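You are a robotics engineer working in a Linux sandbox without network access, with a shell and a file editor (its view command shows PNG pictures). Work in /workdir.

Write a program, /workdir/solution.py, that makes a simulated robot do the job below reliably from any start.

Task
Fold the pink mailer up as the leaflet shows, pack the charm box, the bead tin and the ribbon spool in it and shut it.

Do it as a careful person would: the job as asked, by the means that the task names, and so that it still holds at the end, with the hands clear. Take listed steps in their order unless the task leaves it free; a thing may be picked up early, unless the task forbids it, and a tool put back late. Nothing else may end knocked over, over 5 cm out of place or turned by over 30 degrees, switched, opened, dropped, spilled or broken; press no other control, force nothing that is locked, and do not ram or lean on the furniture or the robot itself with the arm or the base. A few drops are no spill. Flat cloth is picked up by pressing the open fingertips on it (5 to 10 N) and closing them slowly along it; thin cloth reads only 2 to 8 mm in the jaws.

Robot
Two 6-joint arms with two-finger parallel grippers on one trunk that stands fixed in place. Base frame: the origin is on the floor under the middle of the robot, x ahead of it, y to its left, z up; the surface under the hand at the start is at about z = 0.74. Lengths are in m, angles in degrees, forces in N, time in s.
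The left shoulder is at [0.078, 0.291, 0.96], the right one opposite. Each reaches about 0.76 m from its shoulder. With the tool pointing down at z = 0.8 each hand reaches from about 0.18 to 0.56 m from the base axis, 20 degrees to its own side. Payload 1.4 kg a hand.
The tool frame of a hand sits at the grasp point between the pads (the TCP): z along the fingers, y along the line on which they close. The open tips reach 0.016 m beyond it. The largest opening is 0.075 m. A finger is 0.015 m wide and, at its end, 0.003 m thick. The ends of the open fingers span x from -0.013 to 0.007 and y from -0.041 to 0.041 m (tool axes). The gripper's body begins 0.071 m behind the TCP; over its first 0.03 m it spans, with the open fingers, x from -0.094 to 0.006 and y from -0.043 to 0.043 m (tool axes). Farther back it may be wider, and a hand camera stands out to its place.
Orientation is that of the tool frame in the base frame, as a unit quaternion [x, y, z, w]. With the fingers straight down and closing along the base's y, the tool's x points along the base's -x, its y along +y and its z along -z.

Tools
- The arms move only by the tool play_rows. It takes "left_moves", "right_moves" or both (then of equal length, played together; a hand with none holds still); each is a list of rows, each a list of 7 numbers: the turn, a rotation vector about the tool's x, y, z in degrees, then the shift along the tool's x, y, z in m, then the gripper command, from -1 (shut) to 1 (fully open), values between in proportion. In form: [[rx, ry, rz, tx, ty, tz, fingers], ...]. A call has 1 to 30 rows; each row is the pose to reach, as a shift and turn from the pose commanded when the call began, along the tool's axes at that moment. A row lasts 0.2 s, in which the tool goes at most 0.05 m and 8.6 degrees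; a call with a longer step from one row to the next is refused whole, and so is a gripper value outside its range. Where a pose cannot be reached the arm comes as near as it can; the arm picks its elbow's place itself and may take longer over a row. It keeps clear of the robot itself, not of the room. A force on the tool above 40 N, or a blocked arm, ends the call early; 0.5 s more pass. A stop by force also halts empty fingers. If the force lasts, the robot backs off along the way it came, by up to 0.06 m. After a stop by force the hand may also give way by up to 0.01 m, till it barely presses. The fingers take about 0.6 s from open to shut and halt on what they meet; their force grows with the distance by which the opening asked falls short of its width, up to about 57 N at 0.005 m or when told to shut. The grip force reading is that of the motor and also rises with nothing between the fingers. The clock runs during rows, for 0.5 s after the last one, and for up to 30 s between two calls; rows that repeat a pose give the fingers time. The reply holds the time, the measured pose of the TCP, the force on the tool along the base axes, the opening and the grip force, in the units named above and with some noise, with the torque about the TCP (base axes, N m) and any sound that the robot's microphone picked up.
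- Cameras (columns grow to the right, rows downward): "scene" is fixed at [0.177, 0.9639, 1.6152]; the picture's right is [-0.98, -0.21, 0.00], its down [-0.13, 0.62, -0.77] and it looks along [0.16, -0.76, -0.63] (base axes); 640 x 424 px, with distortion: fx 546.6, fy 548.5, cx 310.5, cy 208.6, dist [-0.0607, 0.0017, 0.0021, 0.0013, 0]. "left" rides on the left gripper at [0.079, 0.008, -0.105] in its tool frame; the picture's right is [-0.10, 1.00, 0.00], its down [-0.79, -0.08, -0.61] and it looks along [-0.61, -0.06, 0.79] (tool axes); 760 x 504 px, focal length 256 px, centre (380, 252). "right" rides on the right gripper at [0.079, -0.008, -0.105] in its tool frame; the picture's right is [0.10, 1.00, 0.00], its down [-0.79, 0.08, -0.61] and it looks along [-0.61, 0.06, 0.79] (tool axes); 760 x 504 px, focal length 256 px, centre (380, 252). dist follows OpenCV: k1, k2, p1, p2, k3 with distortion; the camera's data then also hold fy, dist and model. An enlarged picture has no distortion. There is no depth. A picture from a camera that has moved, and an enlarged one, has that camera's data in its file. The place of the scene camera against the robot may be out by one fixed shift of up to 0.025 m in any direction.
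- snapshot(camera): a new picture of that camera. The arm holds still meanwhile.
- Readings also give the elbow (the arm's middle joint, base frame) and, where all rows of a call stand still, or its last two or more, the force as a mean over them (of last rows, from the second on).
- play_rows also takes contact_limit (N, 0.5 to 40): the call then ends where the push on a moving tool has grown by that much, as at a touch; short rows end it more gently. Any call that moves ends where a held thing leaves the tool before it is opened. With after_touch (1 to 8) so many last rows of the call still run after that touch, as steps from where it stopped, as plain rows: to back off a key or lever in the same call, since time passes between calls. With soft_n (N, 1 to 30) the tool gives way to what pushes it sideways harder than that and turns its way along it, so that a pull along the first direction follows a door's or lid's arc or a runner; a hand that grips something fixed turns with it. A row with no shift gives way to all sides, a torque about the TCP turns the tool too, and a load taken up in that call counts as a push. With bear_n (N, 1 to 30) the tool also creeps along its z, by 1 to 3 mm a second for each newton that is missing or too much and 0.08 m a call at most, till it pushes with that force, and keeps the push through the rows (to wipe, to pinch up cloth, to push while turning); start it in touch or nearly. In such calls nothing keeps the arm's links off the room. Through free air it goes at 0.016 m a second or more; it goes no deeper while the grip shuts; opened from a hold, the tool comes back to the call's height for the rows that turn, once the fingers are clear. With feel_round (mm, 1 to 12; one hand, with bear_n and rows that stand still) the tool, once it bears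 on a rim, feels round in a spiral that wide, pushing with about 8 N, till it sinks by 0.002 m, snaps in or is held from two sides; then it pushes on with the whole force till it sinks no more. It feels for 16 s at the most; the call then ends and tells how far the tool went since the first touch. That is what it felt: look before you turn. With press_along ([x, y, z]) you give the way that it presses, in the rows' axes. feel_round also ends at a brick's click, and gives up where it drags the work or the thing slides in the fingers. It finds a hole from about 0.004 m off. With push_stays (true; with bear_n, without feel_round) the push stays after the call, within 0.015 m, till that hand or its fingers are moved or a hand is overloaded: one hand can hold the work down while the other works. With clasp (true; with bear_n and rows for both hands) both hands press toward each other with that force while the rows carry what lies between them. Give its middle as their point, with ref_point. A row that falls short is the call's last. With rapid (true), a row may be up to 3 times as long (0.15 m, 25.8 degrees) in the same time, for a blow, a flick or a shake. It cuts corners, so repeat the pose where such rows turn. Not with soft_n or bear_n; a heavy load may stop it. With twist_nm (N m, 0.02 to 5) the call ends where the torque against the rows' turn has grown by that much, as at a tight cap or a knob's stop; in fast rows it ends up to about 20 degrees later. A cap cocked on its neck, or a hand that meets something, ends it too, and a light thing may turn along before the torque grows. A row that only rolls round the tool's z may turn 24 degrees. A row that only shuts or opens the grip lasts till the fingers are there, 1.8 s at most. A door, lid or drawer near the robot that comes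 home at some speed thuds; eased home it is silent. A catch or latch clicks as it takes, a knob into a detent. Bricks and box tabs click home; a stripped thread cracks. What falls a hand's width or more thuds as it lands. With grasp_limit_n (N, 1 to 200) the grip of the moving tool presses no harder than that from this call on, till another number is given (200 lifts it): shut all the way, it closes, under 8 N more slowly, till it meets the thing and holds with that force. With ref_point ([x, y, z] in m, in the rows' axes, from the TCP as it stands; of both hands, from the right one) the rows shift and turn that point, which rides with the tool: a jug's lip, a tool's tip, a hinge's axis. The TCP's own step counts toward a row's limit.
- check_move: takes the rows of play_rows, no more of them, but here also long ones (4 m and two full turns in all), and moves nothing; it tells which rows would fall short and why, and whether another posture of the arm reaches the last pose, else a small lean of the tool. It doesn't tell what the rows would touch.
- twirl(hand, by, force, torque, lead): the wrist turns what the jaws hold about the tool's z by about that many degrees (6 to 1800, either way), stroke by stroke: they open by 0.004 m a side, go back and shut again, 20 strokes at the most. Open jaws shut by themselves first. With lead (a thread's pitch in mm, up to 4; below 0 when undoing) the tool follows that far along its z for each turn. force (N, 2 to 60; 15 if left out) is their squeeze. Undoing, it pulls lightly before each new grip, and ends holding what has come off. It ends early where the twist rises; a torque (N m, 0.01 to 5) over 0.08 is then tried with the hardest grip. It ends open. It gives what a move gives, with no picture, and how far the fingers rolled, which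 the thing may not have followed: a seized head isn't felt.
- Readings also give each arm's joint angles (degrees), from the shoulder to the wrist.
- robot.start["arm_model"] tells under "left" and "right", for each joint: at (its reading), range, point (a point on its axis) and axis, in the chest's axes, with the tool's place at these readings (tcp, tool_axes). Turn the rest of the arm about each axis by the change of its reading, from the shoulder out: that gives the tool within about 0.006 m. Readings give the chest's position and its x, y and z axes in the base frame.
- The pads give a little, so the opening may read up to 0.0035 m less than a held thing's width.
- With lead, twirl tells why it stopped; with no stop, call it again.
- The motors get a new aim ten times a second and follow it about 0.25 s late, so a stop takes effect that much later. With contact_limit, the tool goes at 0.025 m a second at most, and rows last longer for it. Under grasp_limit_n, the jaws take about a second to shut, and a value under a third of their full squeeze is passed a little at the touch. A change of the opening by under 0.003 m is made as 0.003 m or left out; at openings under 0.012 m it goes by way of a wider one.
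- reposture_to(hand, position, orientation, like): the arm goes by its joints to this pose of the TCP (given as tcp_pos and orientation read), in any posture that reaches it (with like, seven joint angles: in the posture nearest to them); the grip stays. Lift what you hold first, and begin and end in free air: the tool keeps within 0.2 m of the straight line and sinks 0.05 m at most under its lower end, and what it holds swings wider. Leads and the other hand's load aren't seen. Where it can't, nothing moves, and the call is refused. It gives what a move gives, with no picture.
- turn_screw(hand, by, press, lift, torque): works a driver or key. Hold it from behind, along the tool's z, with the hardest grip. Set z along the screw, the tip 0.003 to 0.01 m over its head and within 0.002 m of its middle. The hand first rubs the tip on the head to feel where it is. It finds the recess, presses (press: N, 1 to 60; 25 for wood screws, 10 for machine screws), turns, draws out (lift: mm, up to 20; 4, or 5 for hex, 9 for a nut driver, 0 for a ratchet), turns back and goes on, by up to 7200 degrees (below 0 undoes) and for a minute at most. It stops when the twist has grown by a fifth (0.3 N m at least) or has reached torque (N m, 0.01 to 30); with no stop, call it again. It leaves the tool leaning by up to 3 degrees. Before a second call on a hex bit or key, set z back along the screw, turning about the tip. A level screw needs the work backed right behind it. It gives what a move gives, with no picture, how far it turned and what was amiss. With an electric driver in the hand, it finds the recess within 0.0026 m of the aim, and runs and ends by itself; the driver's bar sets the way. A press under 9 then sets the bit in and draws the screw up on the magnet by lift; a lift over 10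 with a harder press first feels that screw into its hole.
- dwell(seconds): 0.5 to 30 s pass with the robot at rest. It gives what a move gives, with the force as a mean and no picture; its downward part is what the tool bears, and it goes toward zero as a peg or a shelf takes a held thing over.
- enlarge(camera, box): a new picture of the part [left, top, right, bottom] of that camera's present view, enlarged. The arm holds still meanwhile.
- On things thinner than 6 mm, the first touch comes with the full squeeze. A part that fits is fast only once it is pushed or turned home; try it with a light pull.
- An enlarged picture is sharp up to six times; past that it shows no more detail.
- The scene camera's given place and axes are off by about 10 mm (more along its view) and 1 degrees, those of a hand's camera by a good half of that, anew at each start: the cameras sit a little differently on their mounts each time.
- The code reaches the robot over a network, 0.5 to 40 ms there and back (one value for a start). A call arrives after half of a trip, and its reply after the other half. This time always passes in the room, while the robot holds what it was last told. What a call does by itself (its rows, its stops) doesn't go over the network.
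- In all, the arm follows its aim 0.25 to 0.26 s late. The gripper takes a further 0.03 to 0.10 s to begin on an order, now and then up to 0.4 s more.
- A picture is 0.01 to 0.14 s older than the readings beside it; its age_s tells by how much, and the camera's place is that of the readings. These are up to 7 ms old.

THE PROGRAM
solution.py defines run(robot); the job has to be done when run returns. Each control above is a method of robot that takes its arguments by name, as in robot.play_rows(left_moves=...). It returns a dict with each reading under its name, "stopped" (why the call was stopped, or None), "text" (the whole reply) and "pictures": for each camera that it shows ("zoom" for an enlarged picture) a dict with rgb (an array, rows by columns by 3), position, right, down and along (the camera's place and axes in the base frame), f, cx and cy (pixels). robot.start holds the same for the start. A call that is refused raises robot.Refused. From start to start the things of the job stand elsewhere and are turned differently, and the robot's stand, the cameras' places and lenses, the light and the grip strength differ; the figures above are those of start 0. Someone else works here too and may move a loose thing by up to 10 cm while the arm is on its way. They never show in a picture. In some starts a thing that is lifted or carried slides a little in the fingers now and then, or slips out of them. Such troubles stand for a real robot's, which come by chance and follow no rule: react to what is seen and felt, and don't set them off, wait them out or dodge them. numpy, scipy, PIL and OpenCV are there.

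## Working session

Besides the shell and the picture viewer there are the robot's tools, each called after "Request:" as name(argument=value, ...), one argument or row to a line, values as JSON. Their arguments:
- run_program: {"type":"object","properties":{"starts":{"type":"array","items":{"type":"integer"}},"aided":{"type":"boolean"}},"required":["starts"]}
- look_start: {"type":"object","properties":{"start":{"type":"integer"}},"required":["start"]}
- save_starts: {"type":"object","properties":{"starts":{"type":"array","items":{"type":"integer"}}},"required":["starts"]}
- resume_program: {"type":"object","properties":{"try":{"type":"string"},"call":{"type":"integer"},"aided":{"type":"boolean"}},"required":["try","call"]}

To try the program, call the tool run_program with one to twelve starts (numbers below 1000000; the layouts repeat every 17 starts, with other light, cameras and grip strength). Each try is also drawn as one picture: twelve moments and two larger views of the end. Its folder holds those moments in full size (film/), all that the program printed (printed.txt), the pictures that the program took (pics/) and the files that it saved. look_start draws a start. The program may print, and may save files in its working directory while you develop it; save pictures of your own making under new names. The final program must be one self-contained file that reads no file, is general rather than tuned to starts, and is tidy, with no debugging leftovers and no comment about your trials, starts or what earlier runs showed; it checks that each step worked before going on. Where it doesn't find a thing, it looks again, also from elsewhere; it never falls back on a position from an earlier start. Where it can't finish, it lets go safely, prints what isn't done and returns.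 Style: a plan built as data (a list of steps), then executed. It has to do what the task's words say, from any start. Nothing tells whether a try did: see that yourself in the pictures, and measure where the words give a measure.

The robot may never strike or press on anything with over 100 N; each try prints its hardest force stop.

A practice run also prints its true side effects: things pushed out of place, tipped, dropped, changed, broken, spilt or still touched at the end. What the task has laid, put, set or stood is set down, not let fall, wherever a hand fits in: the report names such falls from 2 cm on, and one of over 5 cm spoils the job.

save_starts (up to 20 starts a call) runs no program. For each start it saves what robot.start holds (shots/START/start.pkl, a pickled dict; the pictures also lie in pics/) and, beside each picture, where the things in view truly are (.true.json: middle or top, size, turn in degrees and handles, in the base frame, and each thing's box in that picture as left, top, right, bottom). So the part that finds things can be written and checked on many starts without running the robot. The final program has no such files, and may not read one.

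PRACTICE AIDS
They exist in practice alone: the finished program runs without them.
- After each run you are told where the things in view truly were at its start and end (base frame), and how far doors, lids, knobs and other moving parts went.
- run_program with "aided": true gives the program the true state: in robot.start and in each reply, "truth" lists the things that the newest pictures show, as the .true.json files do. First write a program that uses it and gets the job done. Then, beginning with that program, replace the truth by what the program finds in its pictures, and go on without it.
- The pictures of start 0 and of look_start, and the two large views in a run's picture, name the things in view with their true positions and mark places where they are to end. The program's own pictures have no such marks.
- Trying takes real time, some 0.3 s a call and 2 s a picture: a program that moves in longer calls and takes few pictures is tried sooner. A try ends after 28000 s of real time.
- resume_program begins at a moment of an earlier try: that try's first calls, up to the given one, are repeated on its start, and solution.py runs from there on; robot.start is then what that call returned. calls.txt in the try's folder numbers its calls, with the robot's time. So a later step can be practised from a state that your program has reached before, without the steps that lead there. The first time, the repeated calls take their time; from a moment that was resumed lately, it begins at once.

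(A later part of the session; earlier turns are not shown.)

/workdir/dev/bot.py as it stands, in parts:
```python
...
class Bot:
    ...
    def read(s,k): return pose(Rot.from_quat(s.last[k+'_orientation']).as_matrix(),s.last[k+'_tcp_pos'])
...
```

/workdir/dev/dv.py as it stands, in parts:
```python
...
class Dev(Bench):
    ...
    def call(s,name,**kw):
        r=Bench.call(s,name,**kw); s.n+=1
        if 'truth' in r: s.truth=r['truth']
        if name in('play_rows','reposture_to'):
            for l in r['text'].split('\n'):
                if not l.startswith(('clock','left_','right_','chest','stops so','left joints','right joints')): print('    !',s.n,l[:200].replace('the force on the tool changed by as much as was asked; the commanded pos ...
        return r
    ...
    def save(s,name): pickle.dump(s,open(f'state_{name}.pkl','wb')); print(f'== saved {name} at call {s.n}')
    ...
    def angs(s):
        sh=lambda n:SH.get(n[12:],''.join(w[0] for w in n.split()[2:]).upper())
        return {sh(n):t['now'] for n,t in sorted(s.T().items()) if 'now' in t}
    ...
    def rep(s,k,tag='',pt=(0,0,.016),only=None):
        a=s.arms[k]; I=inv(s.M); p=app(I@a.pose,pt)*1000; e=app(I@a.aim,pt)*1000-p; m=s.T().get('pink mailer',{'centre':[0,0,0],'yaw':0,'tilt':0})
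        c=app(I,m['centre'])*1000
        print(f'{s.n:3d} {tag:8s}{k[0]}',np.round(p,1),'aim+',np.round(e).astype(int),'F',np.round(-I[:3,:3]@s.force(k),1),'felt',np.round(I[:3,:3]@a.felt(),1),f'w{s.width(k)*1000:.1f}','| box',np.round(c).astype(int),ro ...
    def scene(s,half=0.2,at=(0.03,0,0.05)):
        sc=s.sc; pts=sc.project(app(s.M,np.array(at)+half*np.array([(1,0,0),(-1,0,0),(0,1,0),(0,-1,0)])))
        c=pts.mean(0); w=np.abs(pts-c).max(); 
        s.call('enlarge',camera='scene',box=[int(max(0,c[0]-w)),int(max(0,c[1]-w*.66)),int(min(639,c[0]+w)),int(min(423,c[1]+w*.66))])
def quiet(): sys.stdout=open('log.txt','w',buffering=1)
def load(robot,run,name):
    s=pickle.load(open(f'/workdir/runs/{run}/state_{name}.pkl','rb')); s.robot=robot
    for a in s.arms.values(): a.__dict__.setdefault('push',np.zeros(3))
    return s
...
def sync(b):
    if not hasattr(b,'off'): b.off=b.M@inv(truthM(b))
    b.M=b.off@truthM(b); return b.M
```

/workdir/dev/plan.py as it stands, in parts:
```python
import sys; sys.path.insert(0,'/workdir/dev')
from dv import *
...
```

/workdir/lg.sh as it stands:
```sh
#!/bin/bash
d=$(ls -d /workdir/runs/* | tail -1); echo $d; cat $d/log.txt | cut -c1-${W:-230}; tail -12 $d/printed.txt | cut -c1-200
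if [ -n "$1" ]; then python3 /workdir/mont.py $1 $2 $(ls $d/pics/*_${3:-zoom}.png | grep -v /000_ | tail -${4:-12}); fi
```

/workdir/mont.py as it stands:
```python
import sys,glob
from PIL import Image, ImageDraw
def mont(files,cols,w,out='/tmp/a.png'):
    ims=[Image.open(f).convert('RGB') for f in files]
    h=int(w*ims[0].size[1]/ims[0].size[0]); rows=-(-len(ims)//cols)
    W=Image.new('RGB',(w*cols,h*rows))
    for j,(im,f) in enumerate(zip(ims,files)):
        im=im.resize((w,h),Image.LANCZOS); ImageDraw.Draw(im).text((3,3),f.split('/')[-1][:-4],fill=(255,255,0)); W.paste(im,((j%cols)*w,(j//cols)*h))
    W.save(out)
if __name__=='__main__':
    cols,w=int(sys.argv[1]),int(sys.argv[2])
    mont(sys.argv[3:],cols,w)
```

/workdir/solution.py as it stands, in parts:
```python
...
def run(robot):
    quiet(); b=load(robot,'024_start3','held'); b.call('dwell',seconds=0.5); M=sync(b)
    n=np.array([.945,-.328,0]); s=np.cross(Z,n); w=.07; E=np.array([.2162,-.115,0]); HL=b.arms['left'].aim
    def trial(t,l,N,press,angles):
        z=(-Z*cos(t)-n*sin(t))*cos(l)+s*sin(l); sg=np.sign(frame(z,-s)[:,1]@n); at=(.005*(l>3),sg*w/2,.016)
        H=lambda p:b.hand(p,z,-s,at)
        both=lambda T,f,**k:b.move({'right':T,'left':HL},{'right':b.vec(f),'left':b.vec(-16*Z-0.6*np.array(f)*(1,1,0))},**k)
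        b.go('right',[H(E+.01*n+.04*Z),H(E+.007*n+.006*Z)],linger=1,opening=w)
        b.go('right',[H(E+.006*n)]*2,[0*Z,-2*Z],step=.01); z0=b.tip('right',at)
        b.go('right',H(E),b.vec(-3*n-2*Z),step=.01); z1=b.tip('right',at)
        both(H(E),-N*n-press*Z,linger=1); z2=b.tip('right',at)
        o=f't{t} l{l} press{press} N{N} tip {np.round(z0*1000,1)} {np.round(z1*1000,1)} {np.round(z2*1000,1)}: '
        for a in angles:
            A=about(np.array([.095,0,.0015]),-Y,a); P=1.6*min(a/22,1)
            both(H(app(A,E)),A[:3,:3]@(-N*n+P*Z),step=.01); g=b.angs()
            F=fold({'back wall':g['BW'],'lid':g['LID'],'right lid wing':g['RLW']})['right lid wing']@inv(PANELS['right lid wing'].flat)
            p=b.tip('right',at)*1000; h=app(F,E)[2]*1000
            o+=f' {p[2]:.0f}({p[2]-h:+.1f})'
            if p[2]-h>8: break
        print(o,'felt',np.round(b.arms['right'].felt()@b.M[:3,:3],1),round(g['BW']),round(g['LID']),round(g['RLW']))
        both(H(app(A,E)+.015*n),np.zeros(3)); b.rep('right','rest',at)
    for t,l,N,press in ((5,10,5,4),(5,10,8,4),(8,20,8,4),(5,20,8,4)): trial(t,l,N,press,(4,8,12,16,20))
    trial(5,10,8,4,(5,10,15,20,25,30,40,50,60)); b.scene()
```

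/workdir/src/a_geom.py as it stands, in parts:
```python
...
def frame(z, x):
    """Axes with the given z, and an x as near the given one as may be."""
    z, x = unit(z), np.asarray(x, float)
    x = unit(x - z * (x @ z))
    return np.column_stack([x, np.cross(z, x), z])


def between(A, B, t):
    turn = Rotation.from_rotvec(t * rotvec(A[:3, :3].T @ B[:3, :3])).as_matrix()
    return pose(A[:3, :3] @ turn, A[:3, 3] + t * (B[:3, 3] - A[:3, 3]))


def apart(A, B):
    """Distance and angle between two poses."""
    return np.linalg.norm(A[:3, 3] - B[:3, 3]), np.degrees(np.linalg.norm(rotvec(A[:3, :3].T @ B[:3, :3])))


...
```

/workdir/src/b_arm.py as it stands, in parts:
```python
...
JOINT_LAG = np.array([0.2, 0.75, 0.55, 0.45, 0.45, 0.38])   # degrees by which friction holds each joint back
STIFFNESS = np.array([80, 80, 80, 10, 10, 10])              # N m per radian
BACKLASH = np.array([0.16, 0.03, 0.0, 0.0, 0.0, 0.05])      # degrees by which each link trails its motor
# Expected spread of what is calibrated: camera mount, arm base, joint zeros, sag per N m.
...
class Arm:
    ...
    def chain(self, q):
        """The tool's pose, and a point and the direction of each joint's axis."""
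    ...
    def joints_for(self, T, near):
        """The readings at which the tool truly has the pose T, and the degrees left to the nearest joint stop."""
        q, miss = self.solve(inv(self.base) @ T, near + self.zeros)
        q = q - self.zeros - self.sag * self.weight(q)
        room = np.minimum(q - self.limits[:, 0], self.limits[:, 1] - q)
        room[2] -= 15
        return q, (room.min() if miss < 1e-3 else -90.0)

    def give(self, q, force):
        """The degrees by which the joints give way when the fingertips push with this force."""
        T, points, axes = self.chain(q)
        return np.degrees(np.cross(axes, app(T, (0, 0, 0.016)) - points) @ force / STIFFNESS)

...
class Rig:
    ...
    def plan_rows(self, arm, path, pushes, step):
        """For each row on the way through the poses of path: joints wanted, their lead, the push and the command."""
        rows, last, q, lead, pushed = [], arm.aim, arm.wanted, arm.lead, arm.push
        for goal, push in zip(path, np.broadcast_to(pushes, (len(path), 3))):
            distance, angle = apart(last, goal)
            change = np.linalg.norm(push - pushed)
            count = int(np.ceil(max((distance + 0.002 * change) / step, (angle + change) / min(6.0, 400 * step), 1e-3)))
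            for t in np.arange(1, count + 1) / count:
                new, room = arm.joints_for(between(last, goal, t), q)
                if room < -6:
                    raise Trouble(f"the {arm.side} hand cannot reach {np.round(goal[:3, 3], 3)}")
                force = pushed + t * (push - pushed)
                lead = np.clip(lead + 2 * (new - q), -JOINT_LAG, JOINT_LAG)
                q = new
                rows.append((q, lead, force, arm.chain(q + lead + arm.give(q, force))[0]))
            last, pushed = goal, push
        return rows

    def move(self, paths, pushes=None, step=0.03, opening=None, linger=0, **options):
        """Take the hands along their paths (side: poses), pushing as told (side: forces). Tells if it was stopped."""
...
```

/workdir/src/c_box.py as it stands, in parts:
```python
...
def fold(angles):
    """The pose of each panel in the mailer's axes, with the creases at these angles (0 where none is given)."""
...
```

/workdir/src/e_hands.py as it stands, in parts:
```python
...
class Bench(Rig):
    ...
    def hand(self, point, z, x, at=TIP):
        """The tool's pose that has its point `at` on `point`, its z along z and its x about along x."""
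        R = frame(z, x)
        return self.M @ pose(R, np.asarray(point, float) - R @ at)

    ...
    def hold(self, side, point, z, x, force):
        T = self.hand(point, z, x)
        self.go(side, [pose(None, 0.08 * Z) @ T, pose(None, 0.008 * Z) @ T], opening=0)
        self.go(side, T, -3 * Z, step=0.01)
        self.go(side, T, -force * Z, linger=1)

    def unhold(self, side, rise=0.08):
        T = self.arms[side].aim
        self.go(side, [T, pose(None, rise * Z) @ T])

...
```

```bash
cd /workdir; python3 - <<'E'
import re
p='src/b_arm.py'; s=open(p).read()
s=s.replace("""        rows, last, q, lead, pushed = [], arm.aim, arm.wanted, arm.lead, arm.push
""","""        rows, last, q, lead, pushed, command = [], arm.aim, arm.wanted, arm.lead, arm.push, arm.command
""")
s=s.replace("""                rows.append((q, lead, force, arm.chain(q + lead + arm.give(q, force))[0]))
""","""                before, command = command, arm.chain(q + lead + arm.give(q, force))[0]
                parts = int(max(np.divide(apart(before, command), (0.045, 8)))) + 1
                rows += [(q, lead, force, between(before, command, (k + 1) / parts)) for k in range(parts)]
""")
open(p,'w').write(s)
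p='solution.py'; s=open(p).read()
s=s.replace("((5,10,5,4),(5,10,8,4),(8,20,8,4),(5,20,8,4))","((5,10,8,4),(8,20,6,4),(5,20,6,4))").replace("trial(5,10,8,4,(5","trial(5,10,7,4,(5")
open(p,'w').write(s)
E
```

```text
(no output)
```

Request:
resume_program(
  try="024_start3",
  call=133,
  aided=true,
)

```text
start 3: the program ran to its end; ended at 179 s after 90 calls; force stops 0; side effects: order box is still touched; picture: runs/029_start3/film.png
truly, at the start (base frame, m): pink mailer middle [0.344, -0.135, 0.741], turned -83.0 degrees; charm box middle [0.335, 0.172, 0.752], turned -99.0 degrees; pink mailer inside top [0.348, -0.134, 0.743], turned -83.0 degrees; bead tin middle [0.422, 0.152, 0.752], turned -113.0 degrees; ribbon spool middle [0.51, 0.132, 0.752], turned -88.0 degrees; pink mailer front wall middle [0.255, -0.146, 0.741], turned to 0.0 degrees (shut 90.0, open 0.0); order tray middle [0.422, 0.152, 0.744], turned -103.0 degrees; pink mailer left outer wall middle [0.329, -0.01, 0.741], turned to -0.0 degrees (shut 90.0, open 0.0); pink mailer left front ear middle [0.242, -0.03, 0.741], turned to -0.0 degrees (shut 90.0, open 0.0); pink mailer back wall middle [0.434, -0.123, 0.741], turned to -0.0 degrees (shut 90.0, open 0.0); pink mailer left inner wall middle [0.321, 0.058, 0.741], turned to 0.0 degrees (shut 90.0, open 0.0); pink mailer right outer wall middle [0.36, -0.259, 0.741], turned to -0.0 degrees (shut 90.0, open 0.0); pink mailer right front ear middle [0.27, -0.261, 0.741], turned to -0.0 degrees (shut 90.0, open 0.0); pink mailer left wall top middle [0.325, 0.024, 0.741], turned to 0.0 degrees (shut 90.0, open 0.0); pink mailer left back ear middle [0.419, -0.008, 0.741], turned to 0.0 degrees (shut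 90.0, open 0.0); pink mailer right back ear middle [0.447, -0.239, 0.741], turned to 0.0 degrees (shut 90.0, open 0.0)
truly, at the end (base frame, m): pink mailer middle [0.378, -0.187, 0.741], turned -115.0 degrees; charm box middle [0.335, 0.172, 0.752], turned -99.0 degrees; pink mailer inside top [0.382, -0.189, 0.743], turned -115.0 degrees; bead tin middle [0.422, 0.152, 0.752], turned -113.0 degrees; ribbon spool middle [0.51, 0.132, 0.752], turned -88.0 degrees; pink mailer front wall middle [0.297, -0.149, 0.742], turned to 0.0 degrees (shut 90.0, open 0.0); pink mailer left outer wall middle [0.431, -0.074, 0.742], turned to 0.1 degrees (shut 90.0, open 0.0); pink mailer left front ear middle [0.347, -0.044, 0.742], turned to 0.0 degrees (shut 90.0, open 0.0); pink mailer right lid wing middle [0.494, -0.357, 0.762], turned to 0.3 degrees (shut 90.0, open 0.0); pink mailer left wall top middle [0.446, -0.042, 0.742], turned to -0.0 degrees (shut 90.0, open 0.0); pink mailer back wall middle [0.461, -0.226, 0.742], turned to 0.0 degrees (shut 90.0, open 0.0); pink mailer right back ear middle [0.41, -0.33, 0.742], turned to 0.0 degrees (shut 90.0, open 0.0); pink mailer left back ear middle [0.508, -0.12, 0.742], turned to 0.0 degrees (shut 90.0, open 0.0); pink mailer lid middle [0.538, -0.262, 0.762], turned to 20.6 degrees (shut 90.0, open 0.0); pink mailer left inner wall middle [0.461, -0.011, 0.742], turned to 0.1 degrees (shut 90.0, open 0.0); pink mailer tuck flap middle [0.61, -0.295, 0.792], turned to 0.6 degrees (shut 90.0, open 0.0)
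truly, parts that move: pink mailer front wall turns from 90 (shut) to 0 (open) degrees: 0 at the start, 0 to 0 on the way, 0 at the end; pink mailer left outer wall turns from 90 (shut) to 0 (open) degrees: -0 at the start, -0 to 0.1 on the way, 0.1 at the end; pink mailer left front ear turns from 90 (shut) to 0 (open) degrees: -0 at the start, -0 to -0 on the way, 0 at the end; pink mailer back wall turns from 90 (shut) to 0 (open) degrees: -0 at the start, -0 to 15.9 on the way, 0 at the end; pink mailer left inner wall turns from 90 (shut) to 0 (open) degrees: 0 at the start, 0 to 0.1 on the way, 0.1 at the end; pink mailer right outer wall turns from 90 (shut) to 0 (open) degrees: -0 at the start, -0 to -0 on the way, 0 at the end; pink mailer right front ear turns from 90 (shut) to 0 (open) degrees: -0 at the start, -0 to -0 on the way, 0 at the end; pink mailer left wall top turns from 90 (shut) to 0 (open) degrees: 0 at the start, 0 to 0 on the way, -0 at the end
```

```bash
cd /workdir; ./lg.sh 1 640
```

```text
/workdir/runs/029_start3
t5 l10 press4 N8 tip [ 222.6 -119.5    0.8] [ 215.6 -117.5    0.6] [ 213.5 -116.8   -0.4]:  3(+1.1) 13(+1.1) 23(+1.2) 32(+0.7) 36(+1.3) felt [-7.6  2.6  0.4] 7 8 7
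154 rest    r [ 221.2 -115.9   41.1] aim+ [ 2 -4  0] F [ 1.7  1.  -0.7] felt [-0.3 -0.5  2.1] w69.7 | box [2 7 1] 0 0 
t8 l20 press4 N6 tip [ 222.4 -116.9    1.1] [ 217.7 -114.7    1.3] [ 215.5 -114.4    0.1]:  5(+1.5) 14(+1.3) 23(+1.7) 34(+1.6) 41(+1.5) felt [-6.   1.4 -0.2] 8 8 6
174 rest    r [ 220.9 -115.9   39.2] aim+ [ 2 -4  2] F [ 1.9 -0.5  0.2] felt [-0.4 -0.9  2.1] w69.7 | box [2 7 1] 0 0 
t5 l20 press4 N6 tip [ 222.1 -119.2    0.8] [ 216.4 -117.9    0.9] [ 214.5 -117.5   -0.1]:  3(+0.8) 14(+1.1) 22(+0.9) 33(+1.1) 38(+0.9) felt [-5.9  1.8  0.5] 8 7 6
194 rest    r [ 222.4 -119.7   42.3] aim+ [ 1  0 -1] F [ 2.3 -0.2 -0.7] felt [-0.   0.2  0.5] w69.7 | box [2 7 1] 0 0 
t5 l10 press4 N7 tip [ 221.7 -120.4    0.7] [ 215.1 -118.3    1.1] [ 212.  -117.6   -0.2]:  6(+0.4) 18(+0.9) 30(+0.3) 38(-0.2) 48(+0.4) 56(+0.2) 73(+0.3) 88(+0.5) 98(+2.8) felt [-4.2  2.2 -1.8] 6 59 10
222 rest    r [ 168.3 -120.3  103.6] aim+ [3 0 2] F [2.  0.2 0.2] felt [-0.   0.1  1.5] w69.7 | box [1 7 1] 0 0 LID=21
```

```bash
cd /workdir; cat > solution.py <<'E'
import sys; sys.path.insert(0,'/workdir/dev')
from dv import *
def run(robot):
    quiet(); b=load(robot,'024_start3','held'); b.call('dwell',seconds=0.5); M=sync(b)
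    b.unhold('left',0.02); b.hold('left',(.02,.03,.003),(.35,-.2,-.91),(.5,.87,0),16); b.rep('left','hold')
    n=np.array([.945,-.328,0]); s=np.cross(Z,n); w=.07; E=np.array([.2172,-.112,0]); HL=b.arms['left'].aim
    t,l,N=5,35,6
    z=(-Z*cos(t)-n*sin(t))*cos(l)+s*sin(l); sg=np.sign(frame(z,-s)[:,1]@n); at=(.005,sg*w/2,.016)
    H=lambda p:b.hand(p,z,-s,at)
    both=lambda T,f,**k:b.move({'right':T,'left':HL},{'right':b.vec(f),'left':b.vec(-16*Z-0.6*np.array(f)*(1,1,0))},**k)
    b.go('right',[H(E+.01*n+.1*Z),H(E+.007*n+.006*Z)],linger=1,opening=w)
    b.go('right',[H(E+.006*n)]*2,[0*Z,-2*Z],step=.01)
    b.go('right',H(E),b.vec(-3*n-2*Z),step=.01)
    both(H(E),-N*n-4*Z,linger=1); b.rep('right','edge',at)
    W=lambda bw,lid,wing=0:fold({'back wall':bw,'lid':lid,'right lid wing':wing})['right lid wing']@inv(PANELS['right lid wing'].flat)
    for bw,lid,Nn in ((4,3,6),(8,8,6),(12,16,6),(12,25,5),(10,35,4),(10,45,3.5),(10,55,3)):
        A=W(bw,lid,min(lid,8)); P=1.6*min(lid/16,1)
        both(H(app(A,E)),rot(-Y,bw+lid)@(-Nn*n+P*Z),step=.01); b.rep('right',f'{bw},{lid}',at)
    G=np.array([.195,-.103,0]); zz=(0,sin(40),-cos(40))
    both(b.hand(app(W(10,65),(E+G)/2),zz,-Y,at),-2*X,step=.01); b.rep('right','slide',at)
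    both(b.hand(app(W(10,78),G),zz,-Y,at),-1.5*X,step=.01); b.rep('right','slide',at)
    P=lambda bw,la=90:b.hand(app(W(bw,la-bw),G+.0015*Z),rot(-Y,la-90)@zz,-Y,(0,0,.006))
    b.go('right',P(10),opening=0,step=.01,linger=3); b.rep('right','pinch'); b.scene(); b.save('pinched')
    def tang(bw,f): return f*np.array([-sin(bw),0,cos(bw)])
    for bw in (30,50,70,90,100):
        both(P(bw),tang(bw,4),step=.015); b.rep('right',f'bw{bw}')
    b.go('right',P(100),b.vec(tang(100,3)-8*Z)); b.unhold('left'); b.go('left',PARKED['left']); b.rep('right','alone'); b.save('bw100')
    for bw in (110,120,135,150,165,175):
        b.go('right',P(bw),b.vec(tang(bw,4)-8*Z*sin(bw)),step=.015); b.rep('right',f'bw{bw}')
        if b.angs()['LID']>90-bw+25: break
    b.scene()
E
```

```text
(no output)
```

Request:
resume_program(
  try="024_start3",
  call=133,
  aided=true,
)

```text
start 3: the program ran to its end; ended at 174 s after 59 calls; force stops 0; side effects: none; picture: runs/030_start3/film.png
truly, at the start (base frame, m): pink mailer middle [0.344, -0.135, 0.741], turned -83.0 degrees; charm box middle [0.335, 0.172, 0.752], turned -99.0 degrees; pink mailer inside top [0.348, -0.134, 0.743], turned -83.0 degrees; bead tin middle [0.422, 0.152, 0.752], turned -113.0 degrees; ribbon spool middle [0.51, 0.132, 0.752], turned -88.0 degrees; pink mailer front wall middle [0.255, -0.146, 0.741], turned to 0.0 degrees (shut 90.0, open 0.0); order tray middle [0.422, 0.152, 0.744], turned -103.0 degrees; pink mailer left outer wall middle [0.329, -0.01, 0.741], turned to -0.0 degrees (shut 90.0, open 0.0); pink mailer left front ear middle [0.242, -0.03, 0.741], turned to -0.0 degrees (shut 90.0, open 0.0); pink mailer back wall middle [0.434, -0.123, 0.741],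 turned to -0.0 degrees (shut 90.0, open 0.0); pink mailer left inner wall middle [0.321, 0.058, 0.741], turned to 0.0 degrees (shut 90.0, open 0.0); pink mailer right outer wall middle [0.36, -0.259, 0.741], turned to -0.0 degrees (shut 90.0, open 0.0); pink mailer right front ear middle [0.27, -0.261, 0.741], turned to -0.0 degrees (shut 90.0, open 0.0); pink mailer left wall top middle [0.325, 0.024, 0.741], turned to 0.0 degrees (shut 90.0, open 0.0); pink mailer left back ear middle [0.419, -0.008, 0.741], turned to 0.0 degrees (shut 90.0, open 0.0); pink mailer right back ear middle [0.447, -0.239, 0.741], turned to 0.0 degrees (shut 90.0, open 0.0)
truly, at the end (base frame, m): pink mailer middle [0.376, -0.183, 0.741], turned -116.0 degrees; charm box middle [0.335, 0.172, 0.752], turned -99.0 degrees; pink mailer inside top [0.379, -0.185, 0.743], turned -116.0 degrees; bead tin middle [0.422, 0.152, 0.752], turned -113.0 degrees; ribbon spool middle [0.51, 0.132, 0.752], turned -88.0 degrees; pink mailer right outer wall middle [0.32, -0.295, 0.742], turned to 0.0 degrees (shut 90.0, open 0.0); pink mailer right wall top middle [0.305, -0.326, 0.742], turned to -0.1 degrees (shut 90.0, open 0.0); pink mailer right inner wall middle [0.289, -0.357, 0.742], turned to 0.1 degrees (shut 90.0, open 0.0); pink mailer right front ear middle [0.244, -0.247, 0.742], turned to 0.0 degrees (shut 90.0, open 0.0); pink mailer right back ear middle [0.404, -0.327, 0.742], turned to 0.0 degrees (shut 90.0, open 0.0); pink mailer front wall middle [0.295, -0.143, 0.742], turned to 0.0 degrees (shut 90.0, open 0.0); pink mailer back wall middle [0.457, -0.223, 0.742], turned to 0.1 degrees (shut 90.0, open 0.0); pink mailer right lid wing middle [0.49, -0.358, 0.742], turned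 to 0.6 degrees (shut 90.0, open 0.0); pink mailer lid middle [0.537, -0.263, 0.742], turned to -0.1 degrees (shut 90.0, open 0.0); pink mailer left outer wall middle [0.432, -0.071, 0.742], turned to 0.1 degrees (shut 90.0, open 0.0); pink mailer left front ear middle [0.348, -0.039, 0.742], turned to 0.0 degrees (shut 90.0, open 0.0)
truly, parts that move: pink mailer front wall turns from 90 (shut) to 0 (open) degrees: 0 at the start, 0 to 0 on the way, 0 at the end; pink mailer left outer wall turns from 90 (shut) to 0 (open) degrees: -0 at the start, -0 to 0.1 on the way, 0.1 at the end; pink mailer left front ear turns from 90 (shut) to 0 (open) degrees: -0 at the start, -0 to -0 on the way, 0 at the end; pink mailer back wall turns from 90 (shut) to 0 (open) degrees: -0 at the start, -0 to 13.2 on the way, 0.1 at the end; pink mailer left inner wall turns from 90 (shut) to 0 (open) degrees: 0 at the start, 0 to 0.1 on the way, 0.1 at the end; pink mailer right outer wall turns from 90 (shut) to 0 (open) degrees: -0 at the start, -0 to -0 on the way, 0 at the end; pink mailer right front ear turns from 90 (shut) to 0 (open) degrees: -0 at the start, -0 to -0 on the way, 0 at the end; pink mailer left wall top turns from 90 (shut) to 0 (open) degrees: 0 at the start, 0 to 0 on the way, -0 at the end
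```

```bash
cd /workdir; ./lg.sh 2 640
```

```text
/workdir/runs/030_start3
    ! 142 stopped in row 4 (left hand): the arm was blocked (hand on something outside); the commanded pose is now the measured one
142 hold    l [16.2 28.8  2.5] aim+ [0 0 0] F [ 0.   0.9 -0.3] felt [0. 0. 0.] w0.0 | box [4 6 2] 1 0 
150 edge    r [ 215.4 -119.    -0.5] aim+ [2 7 0] F [-5.   2.4 -6.5] felt [-5.8  3.2 -5.5] w70.3 | box [4 6 1] 1 0 
152 4,3     r [ 211.1 -119.1    4.5] aim+ [ 5  7 13] F [-5.8  3.1  0.8] felt [-6.4  2.2  0.9] w70.6 | box [3 8 1] 0 0 
154 8,8     r [ 205.9 -120.4   27.5] aim+ [ 6  8 11] F [-6.2  2.5  1.1] felt [-5.9  2.8 -0.4] w70.3 | box [0 9 1] 0 0 BW=6 LID=5 RLW=5
156 12,16   r [ 196.9 -121.2   48.7] aim+ [ 6  9 13] F [-5.7  1.8  0. ] felt [-6.   2.8 -0.1] w70.3 | box [-1  9  1] -1 0 BW=10 LID=9 RLW=9
158 12,25   r [ 190.  -121.3   62.4] aim+ [ 5  9 11] F [-6.3  1.8  0.1] felt [-5.6  2.1  0.6] w70.3 | box [-3 10  1] -1 0 BW=13 LID=12 RLW=10
160 10,35   r [ 147.3 -115.1   55. ] aim+ [39  3 26] F [-1.   0.1 -0.2] felt [-0.2 -0.   3.9] w69.7 | box [-3 10  1] -1 0 
162 10,45   r [ 135.8 -115.5   68.7] aim+ [38  4 23] F [-1.6  1.3  0.4] felt [0.1 0.3 1.5] w69.7 | box [-3 10  1] -1 0 
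164 10,55   r [ 126.6 -116.3   78.5] aim+ [32  4 21] F [-1.6 -0.6 -0.7] felt [ 0.3  0.7 -0. ] w69.7 | box [-3 10  1] -1 0 
166 slide   r [ 122.9 -108.8   79.9] aim+ [21  1 13] F [ 0.8 -0.1 -0.2] felt [-0.3 -0.6  2.2] w69.7 | box [-3 10  1] -1 0 
168 slide   r [ 109.7 -105.9   75. ] aim+ [15  3 10] F [-1.3  0.2  0.1] felt [-0.  -0.   0.7] w69.7 | box [-3 10  1] -1 0 
170 pinch   r [114.8 -98.3  71. ] aim+ [6 2 7] F [ 1.2 -0.2 -0.2] felt [ 0.2  0.5 -0.5] w0.0 | box [-3 10  1] -1 0 
== saved pinched at call 171
173 bw30    r [104.1 -95.6 100.5] aim+ [ 9 -1 -2] F [-1.4  0.4 -0.4] felt [-0.5  0.6  1. ] w0.0 | box [-3 10  1] -1 0 
175 bw50    r [ 76.7 -97.4 111. ] aim+ [23  1  4] F [-1.6 -0.4  0.4] felt [-0.4  0.6  0.4] w0.0 | box [-3 10  1] -1 0 
177 bw70    r [ 51.  -97.4 118.9] aim+ [29  1  7] F [-1.4  0.4  0.4] felt [-0.4  0.1  0.2] w0.0 | box [-3 10  1] -1 0 
179 bw90    r [ 26.5 -98.8 120.6] aim+ [32  2  9] F [-0.7  0.   0.4] felt [-0.3 -0.4  0.8] w0.0 | box [-3 10  1] -1 0 
181 bw100   r [  14.9 -100.3  117.9] aim+ [33  4 11] F [-1.8 -0.4  0.6] felt [-0.  -0.2  0.6] w0.0 | box [-3 10  1] -1 0 
187 alone   r [   7.9 -113.8  106.1] aim+ [40 17 23] F [ 0.   0.1 -0.3] felt [ 0.9  0.6 -0.4] w0.0 | box [-3 10  1] -1 0 
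== saved bw100 at call 187
189 bw110   r [ -10.5 -116.1   97.2] aim+ [48 20 29] F [-1.   1.  -0.1] felt [ 1.2  0.7 -0.1] w0.0 | box [-3 10  1] -1 0 
191 bw120   r [ -19.1 -116.6   94.1] aim+ [46 20 27] F [-0.8 -0.2 -0.1] felt [1.4 0.8 0.2] w0.0 | box [-3 10  1] -1 0 
```

```bash
cd /workdir; cat > /tmp/p1.py <<'E'
import sys; sys.path.insert(0,'/workdir/dev')
from dv import *
def off(b,k,T,f):
    a=b.arms[k]; q=a.joints_for(T,a.wanted)[0]; g=a.give(q,np.array(f,float)); d=apart(a.chain(q)[0],a.chain(q+g)[0]); return np.round(d,3),g.round(1)
b=load(None,'024_start3','held')
print('ok  ',off(b,'left',b.hand((-.015,.04,.003),(.35,-.2,-.91),(.5,.87,0)),-16*Z))
T=b.hand((.02,.03,.003),(.35,-.2,-.91),(.5,.87,0))
print('bad ',off(b,'left',T,-16*Z)); print('ok?  ',off(b,'left',T,b.vec((3.4,-1.2,-16))))
b=load(None,'019_start3','held'); print('ok',off(b,'left',b.arms['left'].aim,b.arms['left'].push),b.arms['left'].aim[:3,:3].round(2))
b=load(None,'027_start3','held'); print('ok',off(b,'right',b.arms['right'].aim,b.arms['right'].push))
E
python3 /tmp/p1.py; sed -n 8,9p runs/030_start3/calls.txt | cut -c1-100; grep -n "^ *142" runs/030_start3/calls.txt | cut -c1-600
```

```text
ok   (array([ 0.122, 20.013]), array([ 0. ,  6.1,  3.7,  9.8, -3.8,  1.7]))
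bad  (array([ 0.13 , 20.734]), array([ 0. ,  6.5,  3.9,  9.9, -3.7,  1.7]))
ok?   (array([ 0.103, 14.649]), array([-0.3,  6. ,  3. ,  5.3, -3.1,  0.9]))
ok (array([ 0.121, 19.48 ]), array([ 0. ,  6.3,  3.7,  9.3,  4.4, -1.2])) [[-0.63  0.76  0.15]
 [ 0.58  0.6  -0.56]
 [-0.51 -0.26 -0.82]]
ok (array([ 0.101, 13.157]), array([ 0. ,  8.3,  4.3,  0.5, -0.4,  0.1]))
8 7.3 s snapshot
9 9.7 s play_rows
142:142 140.6 s play_rows
```

```bash
cd /workdir; python3 - <<'E'
p='src/b_arm.py'; s=open(p).read()
s=s.replace("""                lead = np.clip(lead + 2 * (new - q), -JOINT_LAG, JOINT_LAG)
                q = new
""","""                lead = np.clip(lead + 2 * (new - q), -JOINT_LAG, JOINT_LAG)
                q = new
                force = force / max(1, *np.divide(apart(arm.chain(q)[0], arm.chain(q + arm.give(q, force))[0]), MOST_GIVE))
""")
s=s.replace("BACKLASH =","MOST_GIVE = (0.114, 18.5)                                   # with more than this (m, degrees) an arm counts as blocked\nBACKLASH =")
open(p,'w').write(s)
p='solution.py'; s=open(p).read()
s=s.replace("t,l,N=5,35,6","t,l,N=5,15,6").replace("(.02,.03,.003),(.35,-.2,-.91),(.5,.87,0),16)","(.01,.02,.003),(.33,-.22,-.91),(.5,.87,0),16)")
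s=s.replace("b.rep('right',f'{bw},{lid}',at)","b.rep('right',f'{bw},{lid}',at); b.rep('left')\n        if lid>10 and b.angs()['LID']<3: return")
s=s.replace("b.rep('right','edge',at)","b.rep('right','edge',at); b.rep('left')")
open(p,'w').write(s)
E
```

```text
(no output)
```

Request:
resume_program(
  try="024_start3",
  call=133,
  aided=true,
)

```text
start 3: the program ran to its end; ended at 174 s after 59 calls; force stops 0; side effects: none; picture: runs/031_start3/film.png
truly, at the start (base frame, m): pink mailer middle [0.344, -0.135, 0.741], turned -83.0 degrees; charm box middle [0.335, 0.172, 0.752], turned -99.0 degrees; pink mailer inside top [0.348, -0.134, 0.743], turned -83.0 degrees; bead tin middle [0.422, 0.152, 0.752], turned -113.0 degrees; ribbon spool middle [0.51, 0.132, 0.752], turned -88.0 degrees; pink mailer front wall middle [0.255, -0.146, 0.741], turned to 0.0 degrees (shut 90.0, open 0.0); order tray middle [0.422, 0.152, 0.744], turned -103.0 degrees; pink mailer left outer wall middle [0.329, -0.01, 0.741], turned to -0.0 degrees (shut 90.0, open 0.0); pink mailer left front ear middle [0.242, -0.03, 0.741], turned to -0.0 degrees (shut 90.0, open 0.0); pink mailer back wall middle [0.434, -0.123, 0.741], turned to -0.0 degrees (shut 90.0, open 0.0); pink mailer left inner wall middle [0.321, 0.058, 0.741], turned to 0.0 degrees (shut 90.0, open 0.0); pink mailer right outer wall middle [0.36, -0.259, 0.741], turned to -0.0 degrees (shut 90.0, open 0.0); pink mailer right front ear middle [0.27, -0.261, 0.741], turned to -0.0 degrees (shut 90.0, open 0.0); pink mailer left wall top middle [0.325, 0.024, 0.741], turned to 0.0 degrees (shut 90.0, open 0.0); pink mailer left back ear middle [0.419, -0.008, 0.741], turned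 to 0.0 degrees (shut 90.0, open 0.0); pink mailer right back ear middle [0.447, -0.239, 0.741], turned to 0.0 degrees (shut 90.0, open 0.0)
truly, at the end (base frame, m): pink mailer middle [0.382, -0.189, 0.742], turned -114.0 degrees; charm box middle [0.335, 0.172, 0.752], turned -99.0 degrees; pink mailer inside top [0.385, -0.191, 0.743], turned -114.0 degrees; bead tin middle [0.422, 0.152, 0.752], turned -113.0 degrees; ribbon spool middle [0.51, 0.132, 0.752], turned -88.0 degrees; pink mailer right outer wall middle [0.33, -0.303, 0.742], turned to -0.0 degrees (shut 90.0, open 0.0); pink mailer right wall top middle [0.316, -0.335, 0.742], turned to -0.1 degrees (shut 90.0, open 0.0); pink mailer right inner wall middle [0.302, -0.366, 0.742], turned to 0.1 degrees (shut 90.0, open 0.0); pink mailer right front ear middle [0.253, -0.259, 0.742], turned to 0.0 degrees (shut 90.0, open 0.0); pink mailer right back ear middle [0.415, -0.332, 0.746], turned to 0.0 degrees (shut 90.0, open 0.0); pink mailer front wall middle [0.299, -0.152, 0.742], turned to 0.0 degrees (shut 90.0, open 0.0); pink mailer back wall middle [0.464, -0.226, 0.746], turned to 8.1 degrees (shut 90.0, open 0.0); pink mailer right lid wing middle [0.502, -0.359, 0.757], turned to -0.4 degrees (shut 90.0, open 0.0); pink mailer lid middle [0.544, -0.263, 0.757], turned to -1.5 degrees (shut 90.0, open 0.0); pink mailer left outer wall middle [0.433, -0.075, 0.742], turned to 0.0 degrees (shut 90.0, open 0.0); pink mailer left front ear middle [0.348, -0.047, 0.742], turned to -0.0 degrees (shut 90.0, open 0.0)
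truly, parts that move: pink mailer front wall turns from 90 (shut) to 0 (open) degrees: 0 at the start, 0 to 0 on the way, 0 at the end; pink mailer left outer wall turns from 90 (shut) to 0 (open) degrees: -0 at the start, -0 to 0.1 on the way, 0 at the end; pink mailer left front ear turns from 90 (shut) to 0 (open) degrees: -0 at the start, -0 to -0 on the way, -0 at the end; pink mailer back wall turns from 90 (shut) to 0 (open) degrees: -0 at the start, -0 to 29.6 on the way, 8.1 at the end; pink mailer left inner wall turns from 90 (shut) to 0 (open) degrees: 0 at the start, 0 to 0.1 on the way, 0.1 at the end; pink mailer right outer wall turns from 90 (shut) to 0 (open) degrees: -0 at the start, -0 to -0 on the way, -0 at the end; pink mailer right front ear turns from 90 (shut) to 0 (open) degrees: -0 at the start, -0 to -0 on the way, 0 at the end; pink mailer left wall top turns from 90 (shut) to 0 (open) degrees: 0 at the start, 0 to 0 on the way, -0 at the end
```

```bash
cd /workdir; ./lg.sh 2 640
```

```text
/workdir/runs/031_start3
142 hold    l [ 0.6 22.5 -3.2] aim+ [ 9 -2  6] F [  2.3   0.5 -16.4] felt [  0.8   0.  -13.6] w0.0 | box [4 6 1] 1 0 
150 edge    r [ 216.  -114.2   -0.3] aim+ [1 2 0] F [-5.1  2.9 -2.1] felt [-6.   1.8 -3.2] w70.3 | box [4 6 1] 1 0 
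150         l [ 2.1 22.3 -2.8] aim+ [ 8 -2  6] F [  5.8  -1.5 -18.6] felt [  3.7  -1.  -15. ] w0.0 | box [4 6 1] 1 0 
152 4,3     r [ 215.1 -114.1   13.8] aim+ [1 2 4] F [-5.8  2.1  0.8] felt [-5.7  2.   0.3] w70.3 | box [4 7 1] 1 0 BW=3 LID=2 RLW=2
152         l [ 1.9 22.3 -2.7] aim+ [ 8 -2  6] F [  4.5  -1.8 -17.7] felt [  4.2  -1.2 -15.8] w0.0 | box [4 7 1] 1 0 BW=3 LID=2 RLW=2
154 8,8     r [ 211.1 -114.1   36.8] aim+ [1 2 2] F [-6.7  1.   0.3] felt [-5.6  2.  -0.6] w70.3 | box [4 7 1] 1 0 BW=8 LID=7 RLW=6
154         l [ 2.  22.2 -2.8] aim+ [ 8 -2  6] F [  4.4   0.2 -18.7] felt [  4.5  -1.3 -15.9] w0.0 | box [4 7 1] 1 0 BW=8 LID=7 RLW=6
156 12,16   r [ 203.8 -113.9   56.2] aim+ [0 2 5] F [-7.4  2.2 -0.8] felt [-6.3  1.7  0.6] w70.6 | box [4 7 1] 1 0 BW=12 LID=12 RLW=9
156         l [ 2.  22.2 -2.8] aim+ [ 8 -2  6] F [  4.7  -0.9 -19. ] felt [  4.5  -1.3 -15.9] w0.0 | box [4 7 1] 1 0 BW=12 LID=12 RLW=9
158 12,25   r [ 198.  -114.    69.4] aim+ [-3  2  4] F [-5.5  1.2 -0.8] felt [-5.4  1.6 -0.4] w70.3 | box [4 7 1] 1 0 BW=16 LID=14 RLW=11
158         l [ 1.7 22.2 -2.7] aim+ [ 8 -2  6] F [  4.1  -1.5 -17.6] felt [  4.2  -1.3 -16.4] w0.0 | box [4 7 1] 1 0 BW=16 LID=14 RLW=11
160 10,35   r [ 192.7 -114.3   79.7] aim+ [-6  2  2] F [-6.2 -0.4 -0.4] felt [-4.8  1.4 -0.8] w70.3 | box [4 7 1] 1 0 BW=19 LID=14 RLW=11
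160         l [ 0.8 22.2 -3.2] aim+ [ 9 -2  6] F [  3.1  -1.7 -18. ] felt [  3.5  -0.9 -16.3] w0.0 | box [4 7 1] 1 0 BW=19 LID=14 RLW=11
162 10,45   r [ 183.8 -114.1   92.3] aim+ [-10   2  -1] F [-5.1  0.2 -1.8] felt [-4.7  1.3 -0.8] w70.3 | box [4 7 1] 1 0 BW=25 LID=14 RLW=11
162         l [ 0.7 22.2 -3.3] aim+ [ 9 -2  6] F [  2.5  -1.5 -18.5] felt [  3.3  -0.9 -16.4] w0.0 | box [4 7 1] 1 0 BW=25 LID=14 RLW=11
164 10,55   r [ 176.6 -114.1  102.2] aim+ [-18   2  -3] F [-5.5  1.3 -2.2] felt [-4.8  1.4 -1.5] w70.3 | box [4 7 1] 1 0 BW=30 LID=14 RLW=11
164         l [ 0.7 22.1 -3.3] aim+ [ 9 -2  6] F [  3.5  -0.9 -20.3] felt [  2.7  -0.7 -16.1] w0.0 | box [4 7 1] 1 0 BW=30 LID=14 RLW=11
166 slide   r [ 132.5 -105.7   92.6] aim+ [12 -2  0] F [ 0.1 -0.9 -0.6] felt [-0.6 -0.1 -0.1] w69.7 | box [4 7 1] 1 0 BW=8 LID=-2
168 slide   r [ 113.5 -104.2   81. ] aim+ [12  1  4] F [-1.5  0.8  0.2] felt [ 0.2  0.5 -1.2] w69.7 | box [4 7 1] 1 0 BW=8
170 pinch   r [117.5 -95.   77.7] aim+ [ 4 -2  0] F [ 1.3 -0.3 -0.2] felt [ 0.4  0.1 -0.6] w0.0 | box [4 7 1] 1 0 BW=8 LID=-2
== saved pinched at call 171
173 bw30    r [106.  -91.7 108.6] aim+ [  8  -5 -10] F [-0.8  0.4 -0.2] felt [-0.   0.5 -0.6] w0.0 | box [4 7 1] 1 0 BW=8 LID=-2
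175 bw50    r [ 78.8 -94.6 117.5] aim+ [21 -2 -3] F [-1.3 -0.2 -0.3] felt [-0.2  0.7 -1.2] w0.0 | box [4 7 1] 1 0 BW=8
177 bw70    r [ 52.2 -94.1 124.1] aim+ [28 -3  2] F [-1.2 -0.3  0.7] felt [-0.2 -0.5  0.1] w0.0 | box [4 7 1] 1 0 BW=8
179 bw90    r [ 28.4 -96.4 125.8] aim+ [30  0  4] F [-1.  -0.7 -0.1] felt [-0.1 -0.2 -0.8] w0.0 | box [4 7 1] 1 0 BW=8
181 bw100   r [ 17.5 -97.6 123.4] aim+ [30  1  5] F [-2.5  0.6  0. ] felt [-0.  -0.6  0.3] w0.0 | box [4 7 1] 1 0 BW=8
187 alone   r [  10.7 -111.4  111.6] aim+ [37 15 17] F [ 0.1  0.3 -0.5] felt [ 0.8  0.3 -0.8] w0.0 | box [5 7 2] 1 0 BW=8
== saved bw100 at call 187
189 bw110   r [  -8.5 -113.7  102. ] aim+ [46 17 24] F [-1.3  0.5 -0.1] felt [ 1.2  0.4 -0.4] w0.0 | box [5 7 2] 1 0 BW=8
191 bw120   r [ -16.3 -114.5   99. ] aim+ [44 18 22] F [-1.3  0.4  1. ] felt [ 1.4  1.4 -2.6] w0.0 | box [5 7 2] 1 0 BW=8
```

```bash
cd /workdir; cat > solution.py <<'E'
import sys; sys.path.insert(0,'/workdir/dev')
from dv import *
def run(robot):
    quiet(); b=load(robot,'024_start3','held'); b.call('dwell',seconds=0.5); M=sync(b)
    b.unhold('left',0.02); b.hold('left',(.01,.02,.003),(.33,-.22,-.91),(.5,.87,0),16)
    n=np.array([.945,-.328,0]); s=np.cross(Z,n); w=.07; E=np.array([.2172,-.112,0]); HL=b.arms['left'].aim
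    t,l,N=5,15,6
    z=(-Z*cos(t)-n*sin(t))*cos(l)+s*sin(l); sg=np.sign(frame(z,-s)[:,1]@n); at=(.005,sg*w/2,.016)
    H=lambda p:b.hand(p,z,-s,at)
    both=lambda T,f,**k:b.move({'right':T,'left':HL},{'right':b.vec(f),'left':b.vec(-16*Z-0.6*np.array(f)*(1,1,0))},**k)
    b.go('right',[H(E+.01*n+.1*Z),H(E+.007*n+.006*Z)],linger=1,opening=w)
    b.go('right',[H(E+.006*n)]*2,[0*Z,-2*Z],step=.01)
    b.go('right',H(E),b.vec(-3*n-2*Z),step=.01)
    both(H(E),-N*n-4*Z,linger=1); b.rep('right','edge',at)
    arc=lambda a,r,v:np.array([.059+r*cos(a),v,r*sin(a)])
    for a,Nn in ((6,6),(12,6),(20,6),(30,5.3),(40,4.5),(50,3.7),(60,2.8)):
        both(H(arc(a,.157,E[1])),rot(-Y,a)@(-Nn*n+1.4*min(a/24,1)*Z),step=.01); b.rep('right',f'{a}',at)
        if a>10 and b.angs()['LID']<3: return
    zz=lambda l:np.array((0,sin(l),-cos(l)))
    both(b.hand(arc(68,.148,-.11),zz(22),-Y,at),-2*X-Z,step=.01); b.rep('right','slide',at)
    both(b.hand(arc(75,.135,-.104),zz(35),-Y,at),-1.7*X,step=.01); b.rep('right','slide',at)
    both(b.hand(arc(80,.125,-.1),zz(40),-Y,at),-1.5*X,step=.01); b.rep('right','slide',at)
    W=lambda bw,lid,wing=0:fold({'back wall':bw,'lid':lid,'right lid wing':wing})['right lid wing']@inv(PANELS['right lid wing'].flat)
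    G=np.array([.188,-.105,0.0015])
    P=lambda bw,la=90:b.hand(app(W(bw,la-bw),G),rot(-Y,la-90)@zz(40),-Y,(0,0,.006))
    b.go('right',P(72),opening=0,step=.01,linger=3); b.rep('right','pinch'); b.scene(); b.save('pinched')
    if b.angs()['BW']<30: return
    def tang(bw,f): return f*np.array([-sin(bw),0,cos(bw)])
    for bw in (90,100):
        both(P(bw),tang(bw,3),step=.015); b.rep('right',f'bw{bw}')
    b.go('right',P(100),b.vec(tang(100,3)-8*Z)); b.unhold('left'); b.go('left',PARKED['left']); b.rep('right','alone'); b.save('bw100')
    for bw in (110,120,135,150,165,175):
        b.go('right',P(bw),b.vec(tang(bw,4)-8*Z*sin(bw)),step=.015); b.rep('right',f'bw{bw}')
        if b.angs()['LID']>90-bw+35: break
    b.scene()
E
```

```text
(no output)
```

Request:
resume_program(
  try="024_start3",
  call=133,
  aided=true,
)

```text
start 3: the program crashed; ended at 153 s after 29 calls; force stops 0; side effects: order box is still touched; picture: runs/032_start3/film.png
truly, at the start (base frame, m): pink mailer middle [0.344, -0.135, 0.741], turned -83.0 degrees; charm box middle [0.335, 0.172, 0.752], turned -99.0 degrees; pink mailer inside top [0.348, -0.134, 0.743], turned -83.0 degrees; bead tin middle [0.422, 0.152, 0.752], turned -113.0 degrees; ribbon spool middle [0.51, 0.132, 0.752], turned -88.0 degrees; pink mailer front wall middle [0.255, -0.146, 0.741], turned to 0.0 degrees (shut 90.0, open 0.0); order tray middle [0.422, 0.152, 0.744], turned -103.0 degrees; pink mailer left outer wall middle [0.329, -0.01, 0.741], turned to -0.0 degrees (shut 90.0, open 0.0); pink mailer left front ear middle [0.242, -0.03, 0.741], turned to -0.0 degrees (shut 90.0, open 0.0); pink mailer back wall middle [0.434, -0.123, 0.741], turned to -0.0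 degrees (shut 90.0, open 0.0); pink mailer left inner wall middle [0.321, 0.058, 0.741], turned to 0.0 degrees (shut 90.0, open 0.0); pink mailer right outer wall middle [0.36, -0.259, 0.741], turned to -0.0 degrees (shut 90.0, open 0.0); pink mailer right front ear middle [0.27, -0.261, 0.741], turned to -0.0 degrees (shut 90.0, open 0.0); pink mailer left wall top middle [0.325, 0.024, 0.741], turned to 0.0 degrees (shut 90.0, open 0.0); pink mailer left back ear middle [0.419, -0.008, 0.741], turned to 0.0 degrees (shut 90.0, open 0.0); pink mailer right back ear middle [0.447, -0.239, 0.741], turned to 0.0 degrees (shut 90.0, open 0.0)
truly, at the end (base frame, m): pink mailer middle [0.38, -0.188, 0.741], turned -114.0 degrees; charm box middle [0.335, 0.172, 0.752], turned -99.0 degrees; pink mailer inside top [0.384, -0.19, 0.743], turned -114.0 degrees; bead tin middle [0.422, 0.152, 0.752], turned -113.0 degrees; ribbon spool middle [0.51, 0.132, 0.752], turned -88.0 degrees; pink mailer front wall middle [0.298, -0.151, 0.742], turned to 0.0 degrees (shut 90.0, open 0.0); pink mailer back wall middle [0.463, -0.225, 0.745], turned to 6.7 degrees (shut 90.0, open 0.0); pink mailer left outer wall middle [0.432, -0.074, 0.742], turned to 0.1 degrees (shut 90.0, open 0.0); pink mailer right back ear middle [0.413, -0.33, 0.745], turned to 0.0 degrees (shut 90.0, open 0.0); pink mailer left front ear middle [0.347, -0.045, 0.742], turned to 0.0 degrees (shut 90.0, open 0.0); pink mailer left back ear middle [0.509, -0.119, 0.745], turned to 0.0 degrees (shut 90.0, open 0.0); pink mailer left wall top middle [0.446, -0.042, 0.742], turned to -0.0 degrees (shut 90.0, open 0.0); pink mailer right lid wing middle [0.5, -0.358, 0.754], turned to -0.5 degrees (shut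 90.0, open 0.0); pink mailer right outer wall middle [0.329, -0.302, 0.742], turned to 0.0 degrees (shut 90.0, open 0.0); pink mailer right front ear middle [0.251, -0.257, 0.742], turned to 0.0 degrees (shut 90.0, open 0.0); pink mailer left inner wall middle [0.461, -0.011, 0.742], turned to 0.1 degrees (shut 90.0, open 0.0)
truly, parts that move: pink mailer front wall turns from 90 (shut) to 0 (open) degrees: 0 at the start, 0 to 0 on the way, 0 at the end; pink mailer left outer wall turns from 90 (shut) to 0 (open) degrees: -0 at the start, -0 to 0.1 on the way, 0.1 at the end; pink mailer left front ear turns from 90 (shut) to 0 (open) degrees: -0 at the start, -0 to -0 on the way, 0 at the end; pink mailer back wall turns from 90 (shut) to 0 (open) degrees: -0 at the start, -0 to 26.9 on the way, 6.7 at the end; pink mailer left inner wall turns from 90 (shut) to 0 (open) degrees: 0 at the start, 0 to 0.1 on the way, 0.1 at the end; pink mailer right outer wall turns from 90 (shut) to 0 (open) degrees: -0 at the start, -0 to -0 on the way, 0 at the end; pink mailer right front ear turns from 90 (shut) to 0 (open) degrees: -0 at the start, -0 to -0 on the way, 0 at the end; pink mailer left wall top turns from 90 (shut) to 0 (open) degrees: 0 at the start, 0 to 0 on the way, -0 at the end
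Traceback (most recent call last):
  File "solution.py", line 18, in run
    if a>10 and b.angs()['LID']<3: return
                ~~~~~~~~^^^^^^^
KeyError: 'LID'
```

```bash
cd /workdir; ./lg.sh 2 640
```

```text
/workdir/runs/032_start3
150 edge    r [ 216.2 -114.3   -0. ] aim+ [1 2 0] F [-6.2  2.8 -3.7] felt [-5.9  1.9 -3.3] w70.3 | box [4 7 1] 1 0 
152 6       r [ 215.8 -113.7   11.9] aim+ [-1  2  4] F [-6.9  1.9  1.5] felt [-6.4  1.7  2. ] w70.6 | box [4 7 1] 1 0 BW=2 LID=2
154 12      r [ 212.1 -114.5   28.7] aim+ [0 2 4] F [-6.8  1.5  0.5] felt [-6.2  1.8  1.3] w70.6 | box [3 7 1] 1 0 BW=6 LID=5 RLW=4
156 20      r [ 205.7 -114.4   50.8] aim+ [1 2 3] F [-7.7  1.6 -0.6] felt [-5.9  1.9  0. ] w70.3 | box [3 7 1] 1 0 BW=11 LID=10 RLW=8
158 30      r [ 194.9 -113.9   74.9] aim+ [0 2 4] F [-7.7  1.7 -1. ] felt [-5.3  1.6  0.2] w70.3 | box [3 7 1] 1 0 BW=17 LID=14 RLW=12
160 40      r [ 180.8 -114.2   97. ] aim+ [-2  2  4] F [-5.9 -0.2 -0.8] felt [-4.5  1.5 -0.4] w70.3 | box [3 7 1] 1 0 BW=27 LID=14 RLW=12
162 50      r [ 133.4 -113.1  107.9] aim+ [26  1 12] F [-0.4 -1.2 -0.3] felt [-0.2  0.4  2. ] w69.7 | box [3 7 1] 1 0 BW=7
Traceback (most recent call last):
  File "solution.py", line 18, in run
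    if a>10 and b.angs()['LID']<3: return
                ~~~~~~~~^^^^^^^
KeyError: 'LID'ls: cannot access '/workdir/runs/032_start3/pics/*_zoom.png': No such file or directory
Traceback (most recent call last):
  File "/workdir/mont.py", line 12, in <module>
    mont(sys.argv[3:],cols,w)
    ~~~~^^^^^^^^^^^^^^^^^^^^^
  File "/workdir/mont.py", line 5, in mont
    h=int(w*ims[0].size[1]/ims[0].size[0]); rows=-(-len(ims)//cols)
            ~~~^^^
IndexError: list index out of range
```

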